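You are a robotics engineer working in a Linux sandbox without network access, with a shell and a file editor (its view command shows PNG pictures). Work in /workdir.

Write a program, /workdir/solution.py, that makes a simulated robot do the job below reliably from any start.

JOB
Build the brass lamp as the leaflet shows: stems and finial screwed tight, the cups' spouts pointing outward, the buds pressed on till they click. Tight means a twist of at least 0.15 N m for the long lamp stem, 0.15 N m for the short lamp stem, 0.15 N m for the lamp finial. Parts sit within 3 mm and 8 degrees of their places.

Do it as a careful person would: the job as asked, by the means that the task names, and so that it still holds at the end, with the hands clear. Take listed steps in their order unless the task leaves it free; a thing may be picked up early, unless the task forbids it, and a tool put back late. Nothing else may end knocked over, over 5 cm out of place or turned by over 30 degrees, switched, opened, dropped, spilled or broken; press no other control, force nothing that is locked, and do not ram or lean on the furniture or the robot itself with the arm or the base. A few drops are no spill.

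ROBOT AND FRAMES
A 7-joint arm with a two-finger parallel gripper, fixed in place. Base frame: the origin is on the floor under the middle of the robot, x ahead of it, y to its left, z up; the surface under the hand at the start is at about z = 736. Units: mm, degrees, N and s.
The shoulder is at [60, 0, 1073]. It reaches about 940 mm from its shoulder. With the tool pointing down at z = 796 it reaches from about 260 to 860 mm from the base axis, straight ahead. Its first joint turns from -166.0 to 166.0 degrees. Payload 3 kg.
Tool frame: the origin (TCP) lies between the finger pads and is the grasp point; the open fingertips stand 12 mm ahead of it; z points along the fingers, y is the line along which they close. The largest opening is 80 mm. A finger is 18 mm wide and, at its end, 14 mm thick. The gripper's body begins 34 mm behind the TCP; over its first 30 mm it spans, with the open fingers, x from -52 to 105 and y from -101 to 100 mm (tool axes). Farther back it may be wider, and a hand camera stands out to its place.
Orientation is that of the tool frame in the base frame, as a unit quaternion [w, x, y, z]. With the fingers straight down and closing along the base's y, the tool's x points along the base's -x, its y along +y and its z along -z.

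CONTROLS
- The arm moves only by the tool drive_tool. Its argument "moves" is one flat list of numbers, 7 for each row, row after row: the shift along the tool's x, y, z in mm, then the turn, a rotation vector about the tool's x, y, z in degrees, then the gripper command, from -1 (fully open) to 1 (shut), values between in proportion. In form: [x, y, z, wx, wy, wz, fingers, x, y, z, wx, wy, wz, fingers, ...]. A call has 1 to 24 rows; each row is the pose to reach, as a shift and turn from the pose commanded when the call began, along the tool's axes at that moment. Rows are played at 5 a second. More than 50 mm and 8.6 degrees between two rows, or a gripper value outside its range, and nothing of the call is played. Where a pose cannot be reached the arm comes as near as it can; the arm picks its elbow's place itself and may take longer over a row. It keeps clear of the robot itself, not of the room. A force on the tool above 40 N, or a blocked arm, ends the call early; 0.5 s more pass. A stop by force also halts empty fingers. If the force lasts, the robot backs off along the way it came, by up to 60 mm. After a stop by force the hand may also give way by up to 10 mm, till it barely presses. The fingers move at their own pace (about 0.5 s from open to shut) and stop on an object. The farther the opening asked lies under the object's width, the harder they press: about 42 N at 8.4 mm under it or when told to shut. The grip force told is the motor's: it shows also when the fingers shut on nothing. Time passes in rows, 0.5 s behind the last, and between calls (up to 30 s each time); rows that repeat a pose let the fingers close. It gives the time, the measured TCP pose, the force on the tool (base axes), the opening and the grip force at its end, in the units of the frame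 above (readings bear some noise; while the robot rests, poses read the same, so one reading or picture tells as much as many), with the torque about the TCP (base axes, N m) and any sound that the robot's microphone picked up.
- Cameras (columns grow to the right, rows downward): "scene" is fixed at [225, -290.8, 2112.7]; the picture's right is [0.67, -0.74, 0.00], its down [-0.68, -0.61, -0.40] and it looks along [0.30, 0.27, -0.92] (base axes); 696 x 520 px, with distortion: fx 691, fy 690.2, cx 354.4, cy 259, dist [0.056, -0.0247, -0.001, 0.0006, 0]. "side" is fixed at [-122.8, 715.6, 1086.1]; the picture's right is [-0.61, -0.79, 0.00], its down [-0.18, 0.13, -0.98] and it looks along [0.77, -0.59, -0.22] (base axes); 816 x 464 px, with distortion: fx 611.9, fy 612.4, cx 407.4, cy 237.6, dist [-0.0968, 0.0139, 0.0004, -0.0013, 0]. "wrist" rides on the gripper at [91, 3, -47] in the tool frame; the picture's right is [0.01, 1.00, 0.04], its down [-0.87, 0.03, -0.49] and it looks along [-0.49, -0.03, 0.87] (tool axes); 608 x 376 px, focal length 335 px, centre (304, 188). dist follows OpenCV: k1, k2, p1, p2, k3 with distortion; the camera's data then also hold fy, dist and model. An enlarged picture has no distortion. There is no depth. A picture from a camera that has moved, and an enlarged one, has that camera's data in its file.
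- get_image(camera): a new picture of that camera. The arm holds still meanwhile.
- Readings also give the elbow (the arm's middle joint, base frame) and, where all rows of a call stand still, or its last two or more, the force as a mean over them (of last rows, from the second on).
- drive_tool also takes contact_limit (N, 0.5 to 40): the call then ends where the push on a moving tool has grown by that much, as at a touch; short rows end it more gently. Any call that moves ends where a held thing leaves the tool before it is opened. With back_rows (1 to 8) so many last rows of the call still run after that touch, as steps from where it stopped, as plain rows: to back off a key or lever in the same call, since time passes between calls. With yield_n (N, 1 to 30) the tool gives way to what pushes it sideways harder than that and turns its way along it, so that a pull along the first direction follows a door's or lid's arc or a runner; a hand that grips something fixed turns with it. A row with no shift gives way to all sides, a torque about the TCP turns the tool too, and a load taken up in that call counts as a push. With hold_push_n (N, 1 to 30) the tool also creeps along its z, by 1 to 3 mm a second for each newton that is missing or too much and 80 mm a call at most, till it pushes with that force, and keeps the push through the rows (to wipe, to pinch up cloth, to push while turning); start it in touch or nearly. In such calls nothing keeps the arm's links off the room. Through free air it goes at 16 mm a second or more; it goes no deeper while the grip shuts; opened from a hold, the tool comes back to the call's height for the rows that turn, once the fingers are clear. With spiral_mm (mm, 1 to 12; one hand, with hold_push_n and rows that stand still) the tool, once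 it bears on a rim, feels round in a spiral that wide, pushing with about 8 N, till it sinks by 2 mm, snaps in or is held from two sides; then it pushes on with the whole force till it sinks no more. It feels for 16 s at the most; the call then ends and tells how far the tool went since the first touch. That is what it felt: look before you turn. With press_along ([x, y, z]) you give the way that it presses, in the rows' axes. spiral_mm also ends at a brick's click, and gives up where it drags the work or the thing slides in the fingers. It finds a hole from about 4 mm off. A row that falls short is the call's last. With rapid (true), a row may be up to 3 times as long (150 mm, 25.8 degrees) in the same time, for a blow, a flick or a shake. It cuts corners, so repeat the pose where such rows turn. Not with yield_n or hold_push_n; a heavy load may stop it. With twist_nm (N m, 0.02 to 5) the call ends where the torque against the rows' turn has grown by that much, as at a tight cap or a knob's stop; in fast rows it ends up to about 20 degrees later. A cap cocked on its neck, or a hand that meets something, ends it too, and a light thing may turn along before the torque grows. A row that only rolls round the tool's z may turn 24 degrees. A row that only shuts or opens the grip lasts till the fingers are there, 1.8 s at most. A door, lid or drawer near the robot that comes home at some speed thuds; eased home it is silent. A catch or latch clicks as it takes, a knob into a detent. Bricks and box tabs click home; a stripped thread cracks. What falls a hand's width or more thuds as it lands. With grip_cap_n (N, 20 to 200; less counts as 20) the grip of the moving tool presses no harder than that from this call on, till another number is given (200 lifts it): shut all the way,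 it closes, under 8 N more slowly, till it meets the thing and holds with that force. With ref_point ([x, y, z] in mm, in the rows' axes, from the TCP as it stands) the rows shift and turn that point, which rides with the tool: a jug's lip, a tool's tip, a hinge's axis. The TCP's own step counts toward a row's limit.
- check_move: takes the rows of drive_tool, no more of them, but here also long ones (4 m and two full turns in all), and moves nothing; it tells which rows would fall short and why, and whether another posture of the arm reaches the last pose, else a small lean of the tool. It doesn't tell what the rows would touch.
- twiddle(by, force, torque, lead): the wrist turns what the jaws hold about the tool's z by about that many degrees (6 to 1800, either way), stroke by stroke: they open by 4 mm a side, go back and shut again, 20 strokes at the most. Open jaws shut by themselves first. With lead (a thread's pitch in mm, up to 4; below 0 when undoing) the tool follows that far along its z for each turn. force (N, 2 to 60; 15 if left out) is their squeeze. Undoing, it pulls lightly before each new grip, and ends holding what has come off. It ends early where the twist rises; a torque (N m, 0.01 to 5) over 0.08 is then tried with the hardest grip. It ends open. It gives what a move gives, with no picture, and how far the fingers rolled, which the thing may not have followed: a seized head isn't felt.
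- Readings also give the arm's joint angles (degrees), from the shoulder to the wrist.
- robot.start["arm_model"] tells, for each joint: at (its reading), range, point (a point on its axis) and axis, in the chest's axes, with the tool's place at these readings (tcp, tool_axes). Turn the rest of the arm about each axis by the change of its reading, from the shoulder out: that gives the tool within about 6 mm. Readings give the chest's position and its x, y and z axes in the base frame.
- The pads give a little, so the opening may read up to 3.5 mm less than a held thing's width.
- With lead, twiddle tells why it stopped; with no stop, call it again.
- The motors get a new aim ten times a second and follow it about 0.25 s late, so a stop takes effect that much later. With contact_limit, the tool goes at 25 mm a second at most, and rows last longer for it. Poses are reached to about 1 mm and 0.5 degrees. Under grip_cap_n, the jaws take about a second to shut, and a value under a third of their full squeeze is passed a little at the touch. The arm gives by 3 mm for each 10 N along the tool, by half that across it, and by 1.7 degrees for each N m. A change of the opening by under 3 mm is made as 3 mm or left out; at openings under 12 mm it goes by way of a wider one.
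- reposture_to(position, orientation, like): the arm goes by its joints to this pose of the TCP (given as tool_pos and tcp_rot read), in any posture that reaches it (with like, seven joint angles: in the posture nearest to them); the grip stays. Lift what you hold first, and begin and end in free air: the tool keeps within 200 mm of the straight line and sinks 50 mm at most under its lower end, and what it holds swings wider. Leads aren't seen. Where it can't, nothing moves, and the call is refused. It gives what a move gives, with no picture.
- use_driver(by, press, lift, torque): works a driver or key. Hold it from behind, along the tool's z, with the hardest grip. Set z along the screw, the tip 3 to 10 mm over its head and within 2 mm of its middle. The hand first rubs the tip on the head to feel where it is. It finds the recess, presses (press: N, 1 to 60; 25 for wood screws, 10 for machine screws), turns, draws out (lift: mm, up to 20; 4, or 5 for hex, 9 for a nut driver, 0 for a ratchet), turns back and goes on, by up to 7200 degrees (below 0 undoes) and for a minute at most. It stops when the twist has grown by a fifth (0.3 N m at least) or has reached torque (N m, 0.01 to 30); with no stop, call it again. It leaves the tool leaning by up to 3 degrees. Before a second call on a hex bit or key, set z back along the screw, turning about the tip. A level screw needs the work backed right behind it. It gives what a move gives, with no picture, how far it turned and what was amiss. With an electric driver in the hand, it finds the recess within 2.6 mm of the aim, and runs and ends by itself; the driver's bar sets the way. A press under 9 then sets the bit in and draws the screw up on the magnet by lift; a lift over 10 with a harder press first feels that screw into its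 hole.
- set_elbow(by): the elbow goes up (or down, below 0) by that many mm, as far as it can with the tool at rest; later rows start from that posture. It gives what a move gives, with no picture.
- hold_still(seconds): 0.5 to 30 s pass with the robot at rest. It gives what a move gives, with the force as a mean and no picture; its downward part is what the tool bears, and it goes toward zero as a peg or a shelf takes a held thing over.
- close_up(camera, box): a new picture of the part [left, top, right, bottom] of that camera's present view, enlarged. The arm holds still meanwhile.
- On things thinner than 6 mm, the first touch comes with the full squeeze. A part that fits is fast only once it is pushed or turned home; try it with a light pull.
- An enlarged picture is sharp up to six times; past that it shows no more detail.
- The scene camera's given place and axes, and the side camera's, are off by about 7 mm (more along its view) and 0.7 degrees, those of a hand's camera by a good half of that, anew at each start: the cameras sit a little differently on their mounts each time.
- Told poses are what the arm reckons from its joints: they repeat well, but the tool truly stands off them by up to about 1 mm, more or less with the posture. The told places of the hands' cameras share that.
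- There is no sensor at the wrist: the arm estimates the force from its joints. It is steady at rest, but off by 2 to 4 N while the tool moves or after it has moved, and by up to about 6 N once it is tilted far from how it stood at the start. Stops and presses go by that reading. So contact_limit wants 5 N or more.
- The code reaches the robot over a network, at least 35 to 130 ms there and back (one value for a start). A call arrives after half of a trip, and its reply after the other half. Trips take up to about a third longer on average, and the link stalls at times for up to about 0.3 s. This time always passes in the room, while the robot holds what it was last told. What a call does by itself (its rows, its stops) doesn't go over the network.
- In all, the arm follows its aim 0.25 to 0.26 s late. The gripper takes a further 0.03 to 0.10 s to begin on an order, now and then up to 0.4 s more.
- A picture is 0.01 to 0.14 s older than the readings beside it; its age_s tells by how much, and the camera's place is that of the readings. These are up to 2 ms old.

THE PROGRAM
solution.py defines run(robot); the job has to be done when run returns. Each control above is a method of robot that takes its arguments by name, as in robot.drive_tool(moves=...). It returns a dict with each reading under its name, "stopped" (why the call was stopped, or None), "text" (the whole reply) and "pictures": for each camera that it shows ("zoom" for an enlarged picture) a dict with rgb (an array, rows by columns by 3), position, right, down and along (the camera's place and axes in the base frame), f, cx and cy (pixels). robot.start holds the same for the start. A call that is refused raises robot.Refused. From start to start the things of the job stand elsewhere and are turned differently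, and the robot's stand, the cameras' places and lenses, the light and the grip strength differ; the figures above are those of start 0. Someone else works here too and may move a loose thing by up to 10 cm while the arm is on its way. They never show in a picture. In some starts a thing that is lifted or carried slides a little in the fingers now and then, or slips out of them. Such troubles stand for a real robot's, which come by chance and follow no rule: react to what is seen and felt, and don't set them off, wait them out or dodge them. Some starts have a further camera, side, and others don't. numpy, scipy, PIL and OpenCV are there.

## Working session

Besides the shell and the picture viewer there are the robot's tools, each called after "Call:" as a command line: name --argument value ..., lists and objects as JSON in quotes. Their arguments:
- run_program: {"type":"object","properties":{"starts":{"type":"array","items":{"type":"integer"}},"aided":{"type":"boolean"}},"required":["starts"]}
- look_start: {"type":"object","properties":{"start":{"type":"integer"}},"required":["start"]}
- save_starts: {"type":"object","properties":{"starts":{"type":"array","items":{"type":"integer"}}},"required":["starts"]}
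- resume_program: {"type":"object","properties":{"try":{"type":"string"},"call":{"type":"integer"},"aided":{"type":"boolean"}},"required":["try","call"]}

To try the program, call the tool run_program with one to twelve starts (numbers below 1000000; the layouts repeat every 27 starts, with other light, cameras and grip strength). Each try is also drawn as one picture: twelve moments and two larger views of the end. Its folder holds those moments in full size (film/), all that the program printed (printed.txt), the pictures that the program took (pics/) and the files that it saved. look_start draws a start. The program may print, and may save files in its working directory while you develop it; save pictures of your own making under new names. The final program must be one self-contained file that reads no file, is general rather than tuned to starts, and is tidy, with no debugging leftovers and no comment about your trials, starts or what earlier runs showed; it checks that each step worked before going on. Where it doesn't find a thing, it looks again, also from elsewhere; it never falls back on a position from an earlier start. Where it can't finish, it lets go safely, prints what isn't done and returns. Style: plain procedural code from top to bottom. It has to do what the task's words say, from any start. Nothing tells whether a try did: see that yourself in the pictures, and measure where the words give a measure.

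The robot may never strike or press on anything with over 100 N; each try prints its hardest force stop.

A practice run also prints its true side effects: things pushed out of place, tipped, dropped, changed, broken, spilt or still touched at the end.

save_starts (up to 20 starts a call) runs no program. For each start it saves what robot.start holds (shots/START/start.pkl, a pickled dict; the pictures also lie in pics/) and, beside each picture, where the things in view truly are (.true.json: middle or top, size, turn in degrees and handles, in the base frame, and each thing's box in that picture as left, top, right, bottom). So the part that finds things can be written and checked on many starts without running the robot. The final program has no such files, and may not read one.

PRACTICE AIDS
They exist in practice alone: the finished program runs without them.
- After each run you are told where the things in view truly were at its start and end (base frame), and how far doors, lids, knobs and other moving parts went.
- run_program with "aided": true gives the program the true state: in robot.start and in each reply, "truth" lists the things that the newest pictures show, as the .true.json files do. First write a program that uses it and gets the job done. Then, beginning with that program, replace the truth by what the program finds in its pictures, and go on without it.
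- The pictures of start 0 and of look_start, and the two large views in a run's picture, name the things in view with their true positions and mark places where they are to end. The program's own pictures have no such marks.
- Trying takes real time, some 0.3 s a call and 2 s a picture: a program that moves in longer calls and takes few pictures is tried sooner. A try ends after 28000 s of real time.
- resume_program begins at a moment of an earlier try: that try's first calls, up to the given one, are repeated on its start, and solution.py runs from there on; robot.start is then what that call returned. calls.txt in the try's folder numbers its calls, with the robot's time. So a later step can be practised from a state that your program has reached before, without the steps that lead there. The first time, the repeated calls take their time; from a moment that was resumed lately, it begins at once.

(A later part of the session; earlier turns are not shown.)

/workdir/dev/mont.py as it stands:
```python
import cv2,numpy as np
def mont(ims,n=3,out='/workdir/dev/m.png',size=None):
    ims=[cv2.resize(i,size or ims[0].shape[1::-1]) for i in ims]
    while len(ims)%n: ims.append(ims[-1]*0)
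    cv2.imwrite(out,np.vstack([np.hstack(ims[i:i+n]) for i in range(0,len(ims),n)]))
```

Call:
run_program --starts '[210,211,212,213,214,215,216,217,218,219,220,221]'

```text
start 210: the program ran to its end; ended at 1496 s after 747 calls; force stops 0; side effects: none; picture: runs/037_start210/film.png
truly, at the start (base frame, mm): lamp foot middle [536.0, 184.0, 767.0], turned 119.0 degrees; round drip dish middle [781.0, 40.0, 749.0], turned 105.0 degrees; five-armed lamp branch middle [561.0, 556.0, 756.0], turned -122.0 degrees; five-lipped oil bowl middle [816.0, -92.0, 750.0], turned 105.0 degrees; spouted oil cup middle [598.0, -86.0, 749.0], turned -9.0 degrees; spouted oil cup middle [457.0, -128.0, 741.0], turned -39.0 degrees; spouted oil cup middle [540.0, -230.0, 741.0], turned 151.0 degrees; spouted oil cup middle [633.0, 15.0, 749.0], turned 165.0 degrees; spouted oil cup middle [728.0, -241.0, 741.0], turned -153.0 degrees; long lamp stem middle [423.0, 347.0, 748.0], turned -94.0 degrees; short lamp stem middle [551.0, 360.0, 778.0], turned -124.0 degrees; lamp finial middle [752.0, 251.0, 747.0], turned 47.0 degrees; lamp bud middle [683.0, -80.0, 749.0], turned 48.0 degrees; lamp bud middle [713.0, 3.0, 752.0], turned 105.0 degrees; lamp bud middle [726.0, -45.0, 752.0], turned 105.0 degrees; lamp bud middle [902.0, -135.0, 744.0], turned 15.0 degrees
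truly, at the end (base frame, mm): lamp foot middle [534.0, 182.0, 767.0], turned 118.0 degrees; round drip dish middle [534.0, 183.0, 781.0], turned 108.0 degrees; five-armed lamp branch middle [531.0, 177.0, 863.0], turned 150.0 degrees; five-lipped oil bowl middle [535.0, 183.0, 922.0], turned 4.0 degrees; spouted oil cup middle [605.0, 214.0, 867.0], turned 24.0 degrees; spouted oil cup middle [526.0, 259.0, 867.0], turned 98.0 degrees; spouted oil cup middle [586.0, 125.0, 867.0], turned -48.0 degrees; spouted oil cup middle [496.0, 116.0, 867.0], turned -120.0 degrees; spouted oil cup middle [459.0, 198.0, 867.0], turned 168.0 degrees; long lamp stem middle [534.0, 182.0, 834.0], turned 20.0 degrees; short lamp stem middle [534.0, 182.0, 905.0], turned 117.0 degrees; lamp finial middle [534.0, 182.0, 957.0], turned 85.0 degrees; lamp bud middle [527.0, 254.0, 881.0], turned -89.0 degrees; lamp bud middle [499.0, 120.0, 881.0], turned 174.0 degrees; lamp bud middle [464.0, 198.0, 881.0], turned -17.0 degrees; lamp bud middle [583.0, 129.0, 881.0], turned 145.0 degrees
The lamp is built.

start 211: the program ran to its end; ended at 1585 s after 816 calls; force stops 0; side effects: none; picture: runs/037_start211/film.png
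truly, at the start (base frame, mm): lamp foot middle [598.0, 397.0, 769.0], turned 124.0 degrees; round drip dish middle [788.0, 299.0, 752.0], turned 122.0 degrees; five-armed lamp branch middle [463.0, 690.0, 759.0], turned -51.0 degrees; five-lipped oil bowl middle [890.0, 143.0, 752.0], turned 31.0 degrees; spouted oil cup middle [522.0, 147.0, 743.0], turned -85.0 degrees; spouted oil cup middle [700.0, 78.0, 751.0], turned -160.0 degrees; spouted oil cup middle [784.0, -6.0, 743.0], turned 52.0 degrees; spouted oil cup middle [668.0, 181.0, 751.0], turned -127.0 degrees; spouted oil cup middle [636.0, -22.0, 743.0], turned 154.0 degrees; long lamp stem middle [513.0, 468.0, 751.0], turned -67.0 degrees; short lamp stem middle [507.0, 539.0, 780.0], turned 7.0 degrees; lamp finial middle [683.0, 505.0, 750.0], turned 68.0 degrees; lamp bud middle [601.0, 204.0, 752.0], turned 146.0 degrees; lamp bud middle [628.0, 276.0, 752.0], turned -95.0 degrees; lamp bud middle [761.0, 201.0, 755.0], turned 122.0 degrees; lamp bud middle [771.0, 102.0, 752.0], turned -108.0 degrees
truly, at the end (base frame, mm): lamp foot middle [596.0, 395.0, 769.0], turned 124.0 degrees; round drip dish middle [596.0, 394.0, 784.0], turned 154.0 degrees; five-armed lamp branch middle [603.0, 391.0, 866.0], turned -126.0 degrees; five-lipped oil bowl middle [596.0, 394.0, 924.0], turned -125.0 degrees; spouted oil cup middle [660.0, 440.0, 869.0], turned 36.0 degrees; spouted oil cup middle [520.0, 395.0, 869.0], turned -180.0 degrees; spouted oil cup middle [573.0, 468.0, 869.0], turned 107.0 degrees; spouted oil cup middle [573.0, 321.0, 869.0], turned -108.0 degrees; spouted oil cup middle [660.0, 349.0, 869.0], turned -36.0 degrees; long lamp stem middle [596.0, 395.0, 837.0], turned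 -114.0 degrees; short lamp stem middle [596.0, 395.0, 907.0], turned -112.0 degrees; lamp finial middle [596.0, 395.0, 960.0], turned -72.0 degrees; lamp bud middle [655.0, 437.0, 884.0], turned 49.0 degrees; lamp bud middle [575.0, 326.0, 884.0], turned -122.0 degrees; lamp bud middle [525.0, 394.0, 884.0], turned 6.0 degrees; lamp bud middle [655.0, 352.0, 884.0], turned -53.0 degrees
The lamp is built.

start 212: the program ran to its end; ended at 1592 s after 841 calls; force stops 0; side effects: none; picture: runs/037_start212/film.png
truly, at the start (base frame, mm): lamp foot middle [496.0, 443.0, 774.0], turned 153.0 degrees; round drip dish middle [741.0, 342.0, 756.0], turned 130.0 degrees; five-armed lamp branch middle [333.0, 713.0, 764.0], turned -21.0 degrees; five-lipped oil bowl middle [852.0, 223.0, 757.0], turned -76.0 degrees; spouted oil cup middle [553.0, 230.0, 756.0], turned 24.0 degrees; spouted oil cup middle [561.0, 91.0, 748.0], turned 160.0 degrees; spouted oil cup middle [673.0, 95.0, 756.0], turned -4.0 degrees; spouted oil cup middle [639.0, 170.0, 756.0], turned -41.0 degrees; spouted oil cup middle [757.0, 101.0, 756.0], turned -50.0 degrees; long lamp stem middle [305.0, 503.0, 764.0], turned -137.0 degrees; short lamp stem middle [379.0, 528.0, 785.0], turned -128.0 degrees; lamp finial middle [531.0, 614.0, 762.0], turned -11.0 degrees; lamp bud middle [663.0, 317.0, 759.0], turned 130.0 degrees; lamp bud middle [653.0, 247.0, 756.0], turned 39.0 degrees; lamp bud middle [751.0, 172.0, 756.0], turned -145.0 degrees; lamp bud middle [760.0, 203.0, 759.0], turned 130.0 degrees
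truly, at the end (base frame, mm): lamp foot middle [487.0, 439.0, 774.0], turned 147.0 degrees; round drip dish middle [487.0, 439.0, 788.0], turned 99.0 degrees; five-armed lamp branch middle [493.0, 436.0, 871.0], turned -114.0 degrees; five-lipped oil bowl middle [487.0, 439.0, 929.0], turned 175.0 degrees; spouted oil cup middle [447.0, 506.0, 874.0], turned 121.0 degrees; spouted oil cup middle [478.0, 362.0, 874.0], turned -96.0 degrees; spouted oil cup middle [538.0, 497.0, 874.0], turned 49.0 degrees; spouted oil cup middle [558.0, 408.0, 874.0], turned -24.0 degrees; spouted oil cup middle [411.0, 423.0, 874.0], turned -168.0 degrees; long lamp stem middle [487.0, 439.0, 841.0], turned 65.0 degrees; short lamp stem middle [487.0, 439.0, 912.0], turned 127.0 degrees; lamp finial middle [487.0, 439.0, 964.0], turned -52.0 degrees; lamp bud middle [416.0, 423.0, 888.0], turned 14.0 degrees; lamp bud middle [534.0, 493.0, 888.0], turned 64.0 degrees; lamp bud middle [450.0, 501.0, 888.0], turned -82.0 degrees; lamp bud middle [479.0, 367.0, 888.0], turned 161.0 degrees
Trying again: the long stem isn't where it was
The lamp is built.

start 213: the program ran to its end; ended at 1817 s after 992 calls; force stops 0; side effects: none; picture: runs/037_start213/film.png
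truly, at the start (base frame, mm): lamp foot middle [609.0, -12.0, 767.0], turned -180.0 degrees; round drip dish middle [719.0, -227.0, 750.0], turned 81.0 degrees; five-armed lamp branch middle [719.0, 327.0, 757.0], turned 83.0 degrees; five-lipped oil bowl middle [727.0, -437.0, 750.0], turned -145.0 degrees; spouted oil cup middle [556.0, -236.0, 749.0], turned 129.0 degrees; spouted oil cup middle [360.0, -388.0, 741.0], turned 5.0 degrees; spouted oil cup middle [349.0, -235.0, 741.0], turned 142.0 degrees; spouted oil cup middle [452.0, -229.0, 741.0], turned -46.0 degrees; spouted oil cup middle [442.0, -442.0, 741.0], turned -78.0 degrees; long lamp stem middle [560.0, 119.0, 757.0], turned -110.0 degrees; short lamp stem middle [659.0, 157.0, 755.0], turned 93.0 degrees; lamp finial middle [767.0, 160.0, 756.0], turned 54.0 degrees; lamp bud middle [588.0, -182.0, 750.0], turned 176.0 degrees; lamp bud middle [562.0, -134.0, 750.0], turned 38.0 degrees; lamp bud middle [497.0, -154.0, 750.0], turned 159.0 degrees; lamp bud middle [571.0, -378.0, 750.0], turned -55.0 degrees
truly, at the end (base frame, mm): lamp foot middle [605.0, -13.0, 767.0], turned 178.0 degrees; round drip dish middle [606.0, -13.0, 782.0], turned 63.0 degrees; five-armed lamp branch middle [607.0, -6.0, 864.0], turned -16.0 degrees; five-lipped oil bowl middle [605.0, -13.0, 922.0], turned 129.0 degrees; spouted oil cup middle [545.0, -61.0, 867.0], turned -141.0 degrees; spouted oil cup middle [627.0, 62.0, 867.0], turned 75.0 degrees; spouted oil cup middle [632.0, -85.0, 867.0], turned -70.0 degrees; spouted oil cup middle [683.0, -10.0, 867.0], turned 2.0 degrees; spouted oil cup middle [542.0, 30.0, 867.0], turned 146.0 degrees; long lamp stem middle [605.0, -13.0, 835.0], turned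 143.0 degrees; short lamp stem middle [605.0, -13.0, 905.0], turned 108.0 degrees; lamp finial middle [605.0, -13.0, 958.0], turned -123.0 degrees; lamp bud middle [625.0, 56.0, 882.0], turned 87.0 degrees; lamp bud middle [546.0, 27.0, 882.0], turned 169.0 degrees; lamp bud middle [677.0, -11.0, 882.0], turned -8.0 degrees; lamp bud middle [549.0, -57.0, 882.0], turned -167.0 degrees
Trying again: the fingers missed the dish
The lamp is built.

start 214: the program ran to its end; ended at 1747 s after 869 calls; force stops 0; side effects: none; picture: runs/037_start214/film.png
truly, at the start (base frame, mm): lamp foot middle [625.0, 82.0, 778.0], turned 105.0 degrees; round drip dish middle [780.0, -77.0, 760.0], turned 99.0 degrees; five-armed lamp branch middle [579.0, 417.0, 768.0], turned 53.0 degrees; five-lipped oil bowl middle [869.0, -272.0, 760.0], turned 15.0 degrees; spouted oil cup middle [593.0, -133.0, 760.0], turned 172.0 degrees; spouted oil cup middle [531.0, -352.0, 752.0], turned 135.0 degrees; spouted oil cup middle [671.0, -241.0, 760.0], turned 6.0 degrees; spouted oil cup middle [632.0, -75.0, 760.0], turned 5.0 degrees; spouted oil cup middle [622.0, -357.0, 752.0], turned 42.0 degrees; long lamp stem middle [632.0, 204.0, 760.0], turned -21.0 degrees; short lamp stem middle [588.0, 284.0, 765.0], turned 112.0 degrees; lamp finial middle [789.0, 116.0, 758.0], turned -146.0 degrees; lamp bud middle [701.0, -57.0, 763.0], turned 99.0 degrees; lamp bud middle [709.0, -106.0, 763.0], turned 99.0 degrees; lamp bud middle [721.0, -223.0, 760.0], turned -132.0 degrees; lamp bud middle [731.0, -289.0, 760.0], turned -154.0 degrees
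truly, at the end (base frame, mm): lamp foot middle [618.0, 78.0, 778.0], turned 81.0 degrees; round drip dish middle [618.0, 78.0, 792.0], turned 80.0 degrees; five-armed lamp branch middle [626.0, 78.0, 875.0], turned -80.0 degrees; five-lipped oil bowl middle [617.0, 77.0, 933.0], turned -152.0 degrees; spouted oil cup middle [549.0, 111.0, 878.0], turned 154.0 degrees; spouted oil cup middle [565.0, 22.0, 878.0], turned -134.0 degrees; spouted oil cup middle [629.0, 153.0, 878.0], turned 80.0 degrees; spouted oil cup middle [655.0, 9.0, 878.0], turned -62.0 degrees; spouted oil cup middle [695.0, 91.0, 878.0], turned 10.0 degrees; long lamp stem middle [618.0, 78.0, 845.0], turned -57.0 degrees; short lamp stem middle [618.0, 78.0, 916.0], turned -97.0 degrees; lamp finial middle [618.0, 78.0, 968.0], turned -113.0 degrees; lamp bud middle [554.0, 109.0, 893.0], turned -21.0 degrees; lamp bud middle [569.0, 25.0, 893.0], turned 43.0 degrees; lamp bud middle [690.0, 90.0, 893.0], turned -14.0 degrees; lamp bud middle [629.0, 149.0, 893.0], turned -107.0 degrees
Trying again: the fingers missed the cup
The lamp is built.

start 215: the program ran to its end; ended at 1626 s after 909 calls; force stops 0; side effects: none; picture: runs/037_start215/film.png
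truly, at the start (base frame, mm): lamp foot middle [529.0, 114.0, 765.0], turned 22.0 degrees; round drip dish middle [745.0, -10.0, 747.0], turned 101.0 degrees; five-armed lamp branch middle [544.0, 428.0, 755.0], turned 157.0 degrees; five-lipped oil bowl middle [791.0, -162.0, 748.0], turned 116.0 degrees; spouted oil cup middle [394.0, -60.0, 739.0], turned 86.0 degrees; spouted oil cup middle [646.0, -262.0, 739.0], turned 106.0 degrees; spouted oil cup middle [540.0, -313.0, 739.0], turned 154.0 degrees; spouted oil cup middle [600.0, -73.0, 747.0], turned 59.0 degrees; spouted oil cup middle [633.0, -142.0, 747.0], turned 4.0 degrees; long lamp stem middle [457.0, 249.0, 751.0], turned -31.0 degrees; short lamp stem middle [581.0, 295.0, 752.0], turned 177.0 degrees; lamp finial middle [705.0, 140.0, 746.0], turned 104.0 degrees; lamp bud middle [666.0, 6.0, 750.0], turned 101.0 degrees; lamp bud middle [565.0, 21.0, 747.0], turned 115.0 degrees; lamp bud middle [538.0, -31.0, 747.0], turned 28.0 degrees; lamp bud middle [711.0, -186.0, 747.0], turned -94.0 degrees
truly, at the end (base frame, mm): lamp foot middle [527.0, 112.0, 765.0], turned 22.0 degrees; round drip dish middle [527.0, 113.0, 779.0], turned 118.0 degrees; five-armed lamp branch middle [520.0, 114.0, 862.0], turned 71.0 degrees; five-lipped oil bowl middle [528.0, 112.0, 920.0], turned -1.0 degrees; spouted oil cup middle [601.0, 135.0, 865.0], turned 17.0 degrees; spouted oil cup middle [481.0, 51.0, 865.0], turned -127.0 degrees; spouted oil cup middle [454.0, 137.0, 865.0], turned 161.0 degrees; spouted oil cup middle [528.0, 189.0, 865.0], turned 89.0 degrees; spouted oil cup middle [572.0, 49.0, 865.0], turned -55.0 degrees; long lamp stem middle [527.0, 112.0, 832.0], turned -158.0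 degrees; short lamp stem middle [527.0, 112.0, 903.0], turned 53.0 degrees; lamp finial middle [527.0, 112.0, 955.0], turned -107.0 degrees; lamp bud middle [459.0, 136.0, 880.0], turned -9.0 degrees; lamp bud middle [484.0, 55.0, 880.0], turned -56.0 degrees; lamp bud middle [528.0, 184.0, 880.0], turned 123.0 degrees; lamp bud middle [568.0, 53.0, 880.0], turned -72.0 degrees
The lamp is built.

start 216: the program ran to its end; ended at 1566 s after 837 calls; force stops 0; side effects: none; picture: runs/037_start216/film.png
truly, at the start (base frame, mm): lamp foot middle [646.0, 102.0, 776.0], turned 162.0 degrees; round drip dish middle [790.0, -85.0, 758.0], turned 96.0 degrees; five-armed lamp branch middle [628.0, 423.0, 766.0], turned -18.0 degrees; five-lipped oil bowl middle [803.0, -221.0, 759.0], turned 96.0 degrees; spouted oil cup middle [496.0, -113.0, 750.0], turned 113.0 degrees; spouted oil cup middle [467.0, -192.0, 750.0], turned -87.0 degrees; spouted oil cup middle [538.0, -302.0, 750.0], turned 34.0 degrees; spouted oil cup middle [647.0, -67.0, 758.0], turned -82.0 degrees; spouted oil cup middle [652.0, -237.0, 758.0], turned -28.0 degrees; long lamp stem middle [543.0, 286.0, 766.0], turned -133.0 degrees; short lamp stem middle [599.0, 241.0, 787.0], turned 49.0 degrees; lamp finial middle [775.0, 283.0, 764.0], turned 43.0 degrees; lamp bud middle [672.0, -14.0, 750.0], turned -14.0 degrees; lamp bud middle [717.0, -111.0, 761.0], turned 96.0 degrees; lamp bud middle [862.0, -280.0, 758.0], turned -111.0 degrees; lamp bud middle [735.0, -298.0, 758.0], turned -46.0 degrees
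truly, at the end (base frame, mm): lamp foot middle [644.0, 99.0, 776.0], turned 159.0 degrees; round drip dish middle [644.0, 99.0, 790.0], turned 125.0 degrees; five-armed lamp branch middle [645.0, 106.0, 873.0], turned -6.0 degrees; five-lipped oil bowl middle [645.0, 99.0, 931.0], turned -7.0 degrees; spouted oil cup middle [592.0, 42.0, 876.0], turned -132.0 degrees; spouted oil cup middle [683.0, 32.0, 876.0], turned -60.0 degrees; spouted oil cup middle [652.0, 176.0, 876.0], turned 83.0 degrees; spouted oil cup middle [573.0, 131.0, 876.0], turned 156.0 degrees; spouted oil cup middle [720.0, 115.0, 876.0], turned 12.0 degrees; long lamp stem middle [644.0, 99.0, 843.0], turned 63.0 degrees; short lamp stem middle [644.0, 99.0, 914.0], turned -59.0 degrees; lamp finial middle [644.0, 99.0, 966.0], turned -119.0 degrees; lamp bud middle [680.0, 36.0, 890.0], turned -83.0 degrees; lamp bud middle [578.0, 128.0, 890.0], turned -18.0 degrees; lamp bud middle [714.0, 113.0, 890.0], turned -2.0 degrees; lamp bud middle [652.0, 170.0, 890.0], turned 110.0 degrees
Trying again: the long stem isn't where it was
The lamp is built.

start 217: the program ran to its end; ended at 1481 s after 734 calls; force stops 1, the hardest at 40 N; side effects: none; picture: runs/037_start217/film.png
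truly, at the start (base frame, mm): lamp foot middle [601.0, 64.0, 768.0], turned -68.0 degrees; round drip dish middle [773.0, -84.0, 750.0], turned 106.0 degrees; five-armed lamp branch middle [565.0, 337.0, 757.0], turned 158.0 degrees; five-lipped oil bowl middle [830.0, -277.0, 751.0], turned 108.0 degrees; spouted oil cup middle [538.0, -145.0, 750.0], turned -79.0 degrees; spouted oil cup middle [491.0, -244.0, 742.0], turned 49.0 degrees; spouted oil cup middle [506.0, -347.0, 742.0], turned 74.0 degrees; spouted oil cup middle [620.0, -151.0, 750.0], turned -100.0 degrees; spouted oil cup middle [709.0, -374.0, 742.0], turned -9.0 degrees; long lamp stem middle [507.0, 188.0, 758.0], turned 90.0 degrees; short lamp stem middle [607.0, 235.0, 779.0], turned 114.0 degrees; lamp finial middle [764.0, 82.0, 748.0], turned 55.0 degrees; lamp bud middle [690.0, -278.0, 750.0], turned -23.0 degrees; lamp bud middle [585.0, -38.0, 742.0], turned 26.0 degrees; lamp bud middle [720.0, -171.0, 753.0], turned 106.0 degrees; lamp bud middle [733.0, -219.0, 753.0], turned 106.0 degrees
truly, at the end (base frame, mm): lamp foot middle [600.0, 61.0, 768.0], turned -78.0 degrees; round drip dish middle [600.0, 61.0, 782.0], turned 63.0 degrees; five-armed lamp branch middle [594.0, 63.0, 864.0], turned 64.0 degrees; five-lipped oil bowl middle [600.0, 60.0, 923.0], turned -8.0 degrees; spouted oil cup middle [636.0, -8.0, 868.0], turned -61.0 degrees; spouted oil cup middle [610.0, 137.0, 868.0], turned 82.0 degrees; spouted oil cup middle [547.0, 5.0, 868.0], turned -134.0 degrees; spouted oil cup middle [531.0, 95.0, 868.0], turned 154.0 degrees; spouted oil cup middle [676.0, 74.0, 868.0], turned 10.0 degrees; long lamp stem middle [600.0, 61.0, 835.0], turned 86.0 degrees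; short lamp stem middle [600.0, 61.0, 906.0], turned -11.0 degrees; lamp finial middle [600.0, 61.0, 958.0], turned 67.0 degrees; lamp bud middle [610.0, 132.0, 882.0], turned -90.0 degrees; lamp bud middle [550.0, 8.0, 882.0], turned -133.0 degrees; lamp bud middle [535.0, 92.0, 882.0], turned -10.0 degrees; lamp bud middle [634.0, -3.0, 882.0], turned 163.0 degrees
The lamp is built.

start 218: the program ran to its end; ended at 2603 s after 1647 calls; force stops 0; side effects: none; picture: runs/037_start218/film.png
truly, at the start (base frame, mm): lamp foot middle [653.0, 24.0, 782.0], turned 102.0 degrees; round drip dish middle [809.0, -163.0, 765.0], turned 97.0 degrees; five-armed lamp branch middle [623.0, 377.0, 772.0], turned -89.0 degrees; five-lipped oil bowl middle [880.0, -327.0, 765.0], turned -147.0 degrees; spouted oil cup middle [575.0, -161.0, 764.0], turned 105.0 degrees; spouted oil cup middle [512.0, -334.0, 756.0], turned 115.0 degrees; spouted oil cup middle [608.0, -370.0, 764.0], turned 105.0 degrees; spouted oil cup middle [667.0, -147.0, 764.0], turned 89.0 degrees; spouted oil cup middle [689.0, -313.0, 764.0], turned 55.0 degrees; long lamp stem middle [553.0, 112.0, 764.0], turned 126.0 degrees; short lamp stem middle [629.0, 172.0, 770.0], turned 100.0 degrees; lamp finial middle [754.0, 268.0, 771.0], turned -167.0 degrees; lamp bud middle [620.0, -69.0, 757.0], turned 160.0 degrees; lamp bud middle [810.0, -364.0, 765.0], turned 78.0 degrees; lamp bud middle [785.0, -317.0, 765.0], turned 67.0 degrees; lamp bud middle [723.0, -375.0, 765.0], turned -77.0 degrees
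truly, at the end (base frame, mm): lamp foot middle [650.0, 23.0, 782.0], turned 97.0 degrees; round drip dish middle [650.0, 23.0, 797.0], turned 105.0 degrees; five-armed lamp branch middle [645.0, 18.0, 879.0], turned 131.0 degrees; five-lipped oil bowl middle [516.0, -251.0, 757.0], turned 71.0 degrees; spouted oil cup middle [681.0, -49.0, 882.0], turned -67.0 degrees; spouted oil cup middle [585.0, 63.0, 882.0], turned 149.0 degrees; spouted oil cup middle [592.0, -28.0, 882.0], turned -140.0 degrees; spouted oil cup middle [668.0, 98.0, 882.0], turned 77.0 degrees; spouted oil cup middle [728.0, 30.0, 882.0], turned 5.0 degrees; long lamp stem middle [650.0, 23.0, 850.0], turned -26.0 degrees; short lamp stem middle [650.0, 23.0, 920.0], turned 131.0 degrees; lamp finial middle [754.0, 268.0, 771.0], turned -167.0 degrees; lamp bud middle [589.0, 60.0, 897.0], turned 167.0 degrees; lamp bud middle [867.0, -385.0, 757.0], turned -85.0 degrees; lamp bud middle [596.0, -25.0, 897.0], turned 27.0 degrees; lamp bud middle [667.0, 93.0, 897.0], turned -151.0 degrees
Trying again: the cup left the fingers
Trying again: the bud left the fingers
Trying again: the fingers missed the bud
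Trying again: the bud left the fingers
Trying again: the hand couldn't get at the bud
Trying again: the hand couldn't get at the bud
Trying again: the hand couldn't get at the bud
Trying again: the hand couldn't get at the bud
Trying again: the hand couldn't get at the bud
Trying again: the hand couldn't get at the bud
Trying again: the hand couldn't get at the bud
Trying again: the hand couldn't get at the bud
Trying again: the hand couldn't get at the bud
Trying again: the hand couldn't get at the bud
Trying again: the hand couldn't get at the bud
Trying again: the hand couldn't get at the bud
Not done: a bud isn't mounted; a bowl isn't mounted; a finial isn't mounted

start 219: the program ran to its end; ended at 1645 s after 816 calls; force stops 0; side effects: none; picture: runs/037_start219/film.png
truly, at the start (base frame, mm): lamp foot middle [418.0, 464.0, 767.0], turned 33.0 degrees; round drip dish middle [683.0, 507.0, 749.0], turned 142.0 degrees; five-armed lamp branch middle [157.0, 785.0, 757.0], turned 165.0 degrees; five-lipped oil bowl middle [790.0, 424.0, 750.0], turned 142.0 degrees; spouted oil cup middle [579.0, 315.0, 749.0], turned -145.0 degrees; spouted oil cup middle [802.0, 239.0, 741.0], turned 39.0 degrees; spouted oil cup middle [538.0, 222.0, 741.0], turned 106.0 degrees; spouted oil cup middle [584.0, 390.0, 749.0], turned -122.0 degrees; spouted oil cup middle [706.0, 129.0, 741.0], turned -55.0 degrees; long lamp stem middle [373.0, 566.0, 749.0], turned -27.0 degrees; short lamp stem middle [254.0, 677.0, 754.0], turned 54.0 degrees; lamp finial middle [351.0, 731.0, 755.0], turned 133.0 degrees; lamp bud middle [612.0, 468.0, 752.0], turned 142.0 degrees; lamp bud middle [651.0, 437.0, 752.0], turned 142.0 degrees; lamp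 bud middle [691.0, 406.0, 752.0], turned 142.0 degrees; lamp bud middle [803.0, 289.0, 741.0], turned -59.0 degrees
truly, at the end (base frame, mm): lamp foot middle [419.0, 459.0, 767.0], turned 28.0 degrees; round drip dish middle [420.0, 460.0, 781.0], turned 41.0 degrees; five-armed lamp branch middle [412.0, 457.0, 864.0], turned 107.0 degrees; five-lipped oil bowl middle [419.0, 459.0, 922.0], turned -36.0 degrees; spouted oil cup middle [418.0, 382.0, 867.0], turned -91.0 degrees; spouted oil cup middle [465.0, 521.0, 867.0], turned 52.0 degrees; spouted oil cup middle [374.0, 522.0, 867.0], turned 126.0 degrees; spouted oil cup middle [492.0, 435.0, 867.0], turned -19.0 degrees; spouted oil cup middle [345.0, 437.0, 867.0], turned -163.0 degrees; long lamp stem middle [419.0, 459.0, 834.0], turned -49.0 degrees; short lamp stem middle [419.0, 459.0, 905.0], turned -58.0 degrees; lamp finial middle [419.0, 459.0, 957.0], turned 112.0 degrees; lamp bud middle [487.0, 436.0, 882.0], turned -89.0 degrees; lamp bud middle [350.0, 438.0, 882.0], turned 78.0 degrees; lamp bud middle [418.0, 387.0, 882.0], turned 95.0 degrees; lamp bud middle [378.0, 518.0, 882.0], turned -85.0 degrees
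The lamp is built.

start 220: the program ran to its end; ended at 1583 s after 819 calls; force stops 0; side effects: none; picture: runs/037_start220/film.png
truly, at the start (base frame, mm): lamp foot middle [470.0, 503.0, 766.0], turned 127.0 degrees; round drip dish middle [710.0, 450.0, 748.0], turned 131.0 degrees; five-armed lamp branch middle [304.0, 794.0, 755.0], turned 72.0 degrees; five-lipped oil bowl middle [822.0, 325.0, 749.0], turned -5.0 degrees; spouted oil cup middle [445.0, 250.0, 740.0], turned 126.0 degrees; spouted oil cup middle [565.0, 174.0, 740.0], turned -76.0 degrees; spouted oil cup middle [781.0, 159.0, 740.0], turned -19.0 degrees; spouted oil cup middle [587.0, 297.0, 748.0], turned -21.0 degrees; spouted oil cup middle [656.0, 237.0, 748.0], turned -30.0 degrees; long lamp stem middle [293.0, 587.0, 756.0], turned 43.0 degrees; short lamp stem middle [328.0, 655.0, 777.0], turned 88.0 degrees; lamp finial middle [524.0, 615.0, 746.0], turned 175.0 degrees; lamp bud middle [633.0, 426.0, 751.0], turned 131.0 degrees; lamp bud middle [511.0, 372.0, 748.0], turned 80.0 degrees; lamp bud middle [645.0, 352.0, 748.0], turned 49.0 degrees; lamp bud middle [756.0, 256.0, 748.0], turned -111.0 degrees
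truly, at the end (base frame, mm): lamp foot middle [468.0, 501.0, 766.0], turned 125.0 degrees; round drip dish middle [467.0, 501.0, 780.0], turned 168.0 degrees; five-armed lamp branch middle [474.0, 499.0, 862.0], turned -107.0 degrees; five-lipped oil bowl middle [468.0, 500.0, 920.0], turned -107.0 degrees; spouted oil cup middle [421.0, 563.0, 866.0], turned 128.0 degrees; spouted oil cup middle [512.0, 564.0, 866.0], turned 55.0 degrees; spouted oil cup middle [542.0, 478.0, 866.0], turned -17.0 degrees; spouted oil cup middle [468.0, 424.0, 866.0], turned -89.0 degrees; spouted oil cup middle [394.0, 476.0, 866.0], turned -161.0 degrees; long lamp stem middle [468.0, 501.0, 833.0], turned -21.0 degrees; short lamp stem middle [468.0, 501.0, 904.0], turned -43.0 degrees; lamp finial middle [468.0, 501.0, 956.0], turned 121.0 degrees; lamp bud middle [399.0, 478.0, 880.0], turned 10.0 degrees; lamp bud middle [536.0, 479.0, 880.0], turned 114.0 degrees; lamp bud middle [509.0, 559.0, 880.0], turned -111.0 degrees; lamp bud middle [424.0, 559.0, 880.0], turned 117.0 degrees
Trying again: the fingers missed the dish
The lamp is built.

start 221: the program ran to its end; ended at 1962 s after 1050 calls; force stops 0; side effects: none; picture: runs/037_start221/film.png
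truly, at the start (base frame, mm): lamp foot middle [624.0, 160.0, 776.0], turned 103.0 degrees; round drip dish middle [792.0, -3.0, 758.0], turned 103.0 degrees; five-armed lamp branch middle [557.0, 480.0, 766.0], turned 10.0 degrees; five-lipped oil bowl middle [823.0, -135.0, 759.0], turned 103.0 degrees; spouted oil cup middle [619.0, -18.0, 758.0], turned 66.0 degrees; spouted oil cup middle [637.0, -137.0, 758.0], turned 142.0 degrees; spouted oil cup middle [432.0, -183.0, 750.0], turned 80.0 degrees; spouted oil cup middle [427.0, -85.0, 750.0], turned 20.0 degrees; spouted oil cup middle [697.0, -283.0, 750.0], turned 30.0 degrees; long lamp stem middle [565.0, 290.0, 766.0], turned 92.0 degrees; short lamp stem middle [608.0, 362.0, 763.0], turned 120.0 degrees; lamp finial middle [674.0, 327.0, 764.0], turned 160.0 degrees; lamp bud middle [637.0, 34.0, 758.0], turned 14.0 degrees; lamp bud middle [658.0, 78.0, 750.0], turned -64.0 degrees; lamp bud middle [757.0, -222.0, 758.0], turned 0.0 degrees; lamp bud middle [685.0, -56.0, 758.0], turned -147.0 degrees
truly, at the end (base frame, mm): lamp foot middle [622.0, 159.0, 776.0], turned 92.0 degrees; round drip dish middle [622.0, 159.0, 790.0], turned 111.0 degrees; five-armed lamp branch middle [629.0, 161.0, 873.0], turned -73.0 degrees; five-lipped oil bowl middle [623.0, 159.0, 931.0], turned -2.0 degrees; spouted oil cup middle [696.0, 180.0, 876.0], turned 15.0 degrees; spouted oil cup middle [550.0, 185.0, 876.0], turned 160.0 degrees; spouted oil cup middle [575.0, 98.0, 876.0], turned -128.0 degrees; spouted oil cup middle [666.0, 95.0, 876.0], turned -56.0 degrees; spouted oil cup middle [625.0, 236.0, 876.0], turned 87.0 degrees; long lamp stem middle [622.0, 159.0, 843.0], turned -137.0 degrees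; short lamp stem middle [622.0, 159.0, 914.0], turned -136.0 degrees; lamp finial middle [622.0, 159.0, 966.0], turned -98.0 degrees; lamp bud middle [663.0, 99.0, 890.0], turned -63.0 degrees; lamp bud middle [555.0, 183.0, 890.0], turned 63.0 degrees; lamp bud middle [692.0, 179.0, 890.0], turned -176.0 degrees; lamp bud middle [579.0, 102.0, 890.0], turned -111.0 degrees
Trying again: the bud isn't where it was
The lamp is built.
```

View /workdir/runs/037_start218/film.png

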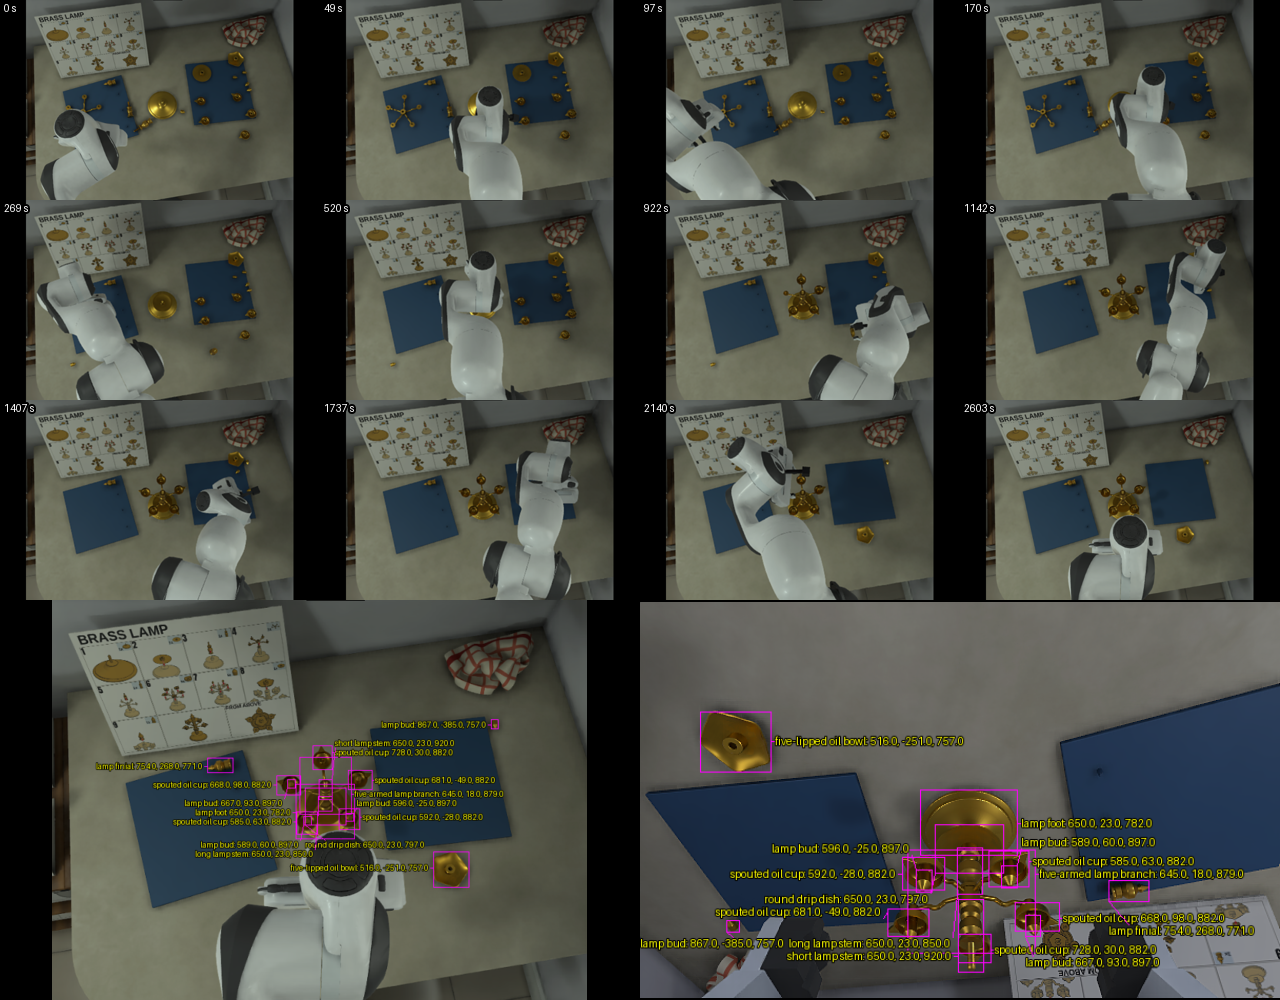

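```bash
cd /workdir && ls src dev && wc -l src/*.py && cat dev/build.py && cat dev/pics.py && ls runs/037_start218 && ls runs/037_start218/pics | wc -l
```

```text
dev:
ang.py
base.py
build.py
c.sh
devlib.py
e1.py
e10.py
e11.py
e12.py
e13.py
e14.py
e15.py
e2.py
e3.py
e4.py
e5.py
e6.py
e7.py
e8.py
e9.py
ed.py
final_v1.py
final_v2.py
final_v3.py
final_v4.py
fixes.pkl
kin.py
lg.sh
m.png
m1.png
m177.png
mont.py
none.py
off.py
pics.py
q.py
reloc.py
seq.py
shapefit.py
t1.py
t10.py
t11.py
t12.py
t13.py
t14.py
t15.py
t16.py
t17.py
t18.py
t19.py
t2.py
t20.py
t21.py
t22.py
t23.py
t24.py
t3.py
t4.py
t5.py
t6.py
t7.py
t8.py
t9.py
thr.py
tidy.py
v.py
vis0.py
x0.py
x1.py
x10.py
x2.py
x3.py
x4.py
x5.py
x6.py
x7.py
x8.py
x9.py

src:
a_head.py
b_arm.py
c_see.py
d_find.py
e_plan.py
f_build.py
  182 src/a_head.py
  326 src/b_arm.py
  215 src/c_see.py
  441 src/d_find.py
  322 src/e_plan.py
  520 src/f_build.py
 2006 total
"""build.py [extra.py ...] [--state runs/X/state_N.pkl]"""
import sys,glob,re
a=sys.argv[1:]; state=None
if '--state' in a: i=a.index('--state'); state=a[i+1]; a=a[:i]+a[i+2:]
t=''.join(open(f).read() for f in sorted(glob.glob('/workdir/src/*.py')))
if a:
    if state: t+=f"\nSTATE={open(state,'rb').read()!r}\nCALL0={re.findall(r'state_(\d+)',state)[0]}\n"
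    t+=open('/workdir/dev/devlib.py').read()+''.join(open('/workdir/dev/'+f).read() for f in a)
    t=re.sub(r'^(\s*)#D ',r'\1',t,flags=re.M)
else:
    t=re.sub(r'^\s*#D .*\n','',t,flags=re.M)
compile(t,'solution.py','exec'); open('/workdir/solution.py','w').write(t)
"""mont.py RUN FROMCALL TOCALL [cols] -> dev/m.png"""
import sys,glob,os,cv2,numpy as np,json
run=sys.argv[1]; a,b=map(int,sys.argv[2:4]); n=int(sys.argv[4]) if len(sys.argv)>4 else 3
L=[l.split() for l in open(f'/workdir/runs/{run}/calls.txt')]
calls=[int(l[0]) for l in L if l[3] in('get_image','close_up')]
files=sorted((f for f in glob.glob(f'/workdir/runs/{run}/pics/*.png') if not os.path.basename(f).startswith('000')),key=lambda f:int(os.path.basename(f).split('_')[0]))
ims=[]
for c,f in zip(calls,files):
    if a<=c<=b:
        im=cv2.resize(cv2.imread(f),(456,282)); cv2.putText(im,str(c),(5,20),0,0.7,(255,255,255),2); ims.append(im)
        j=json.load(open(f[:-3]+'json')); print(c,os.path.basename(f),np.round(j['position']),np.round(j['along'],2))
while len(ims)%n: ims.append(ims[-1]*0)
cv2.imwrite('/workdir/dev/m.png',np.vstack([np.hstack(ims[i:i+n]) for i in range(0,len(ims),n)]))
calls.txt
film
film.png
pics
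printed.txt
solution.py
1166
```

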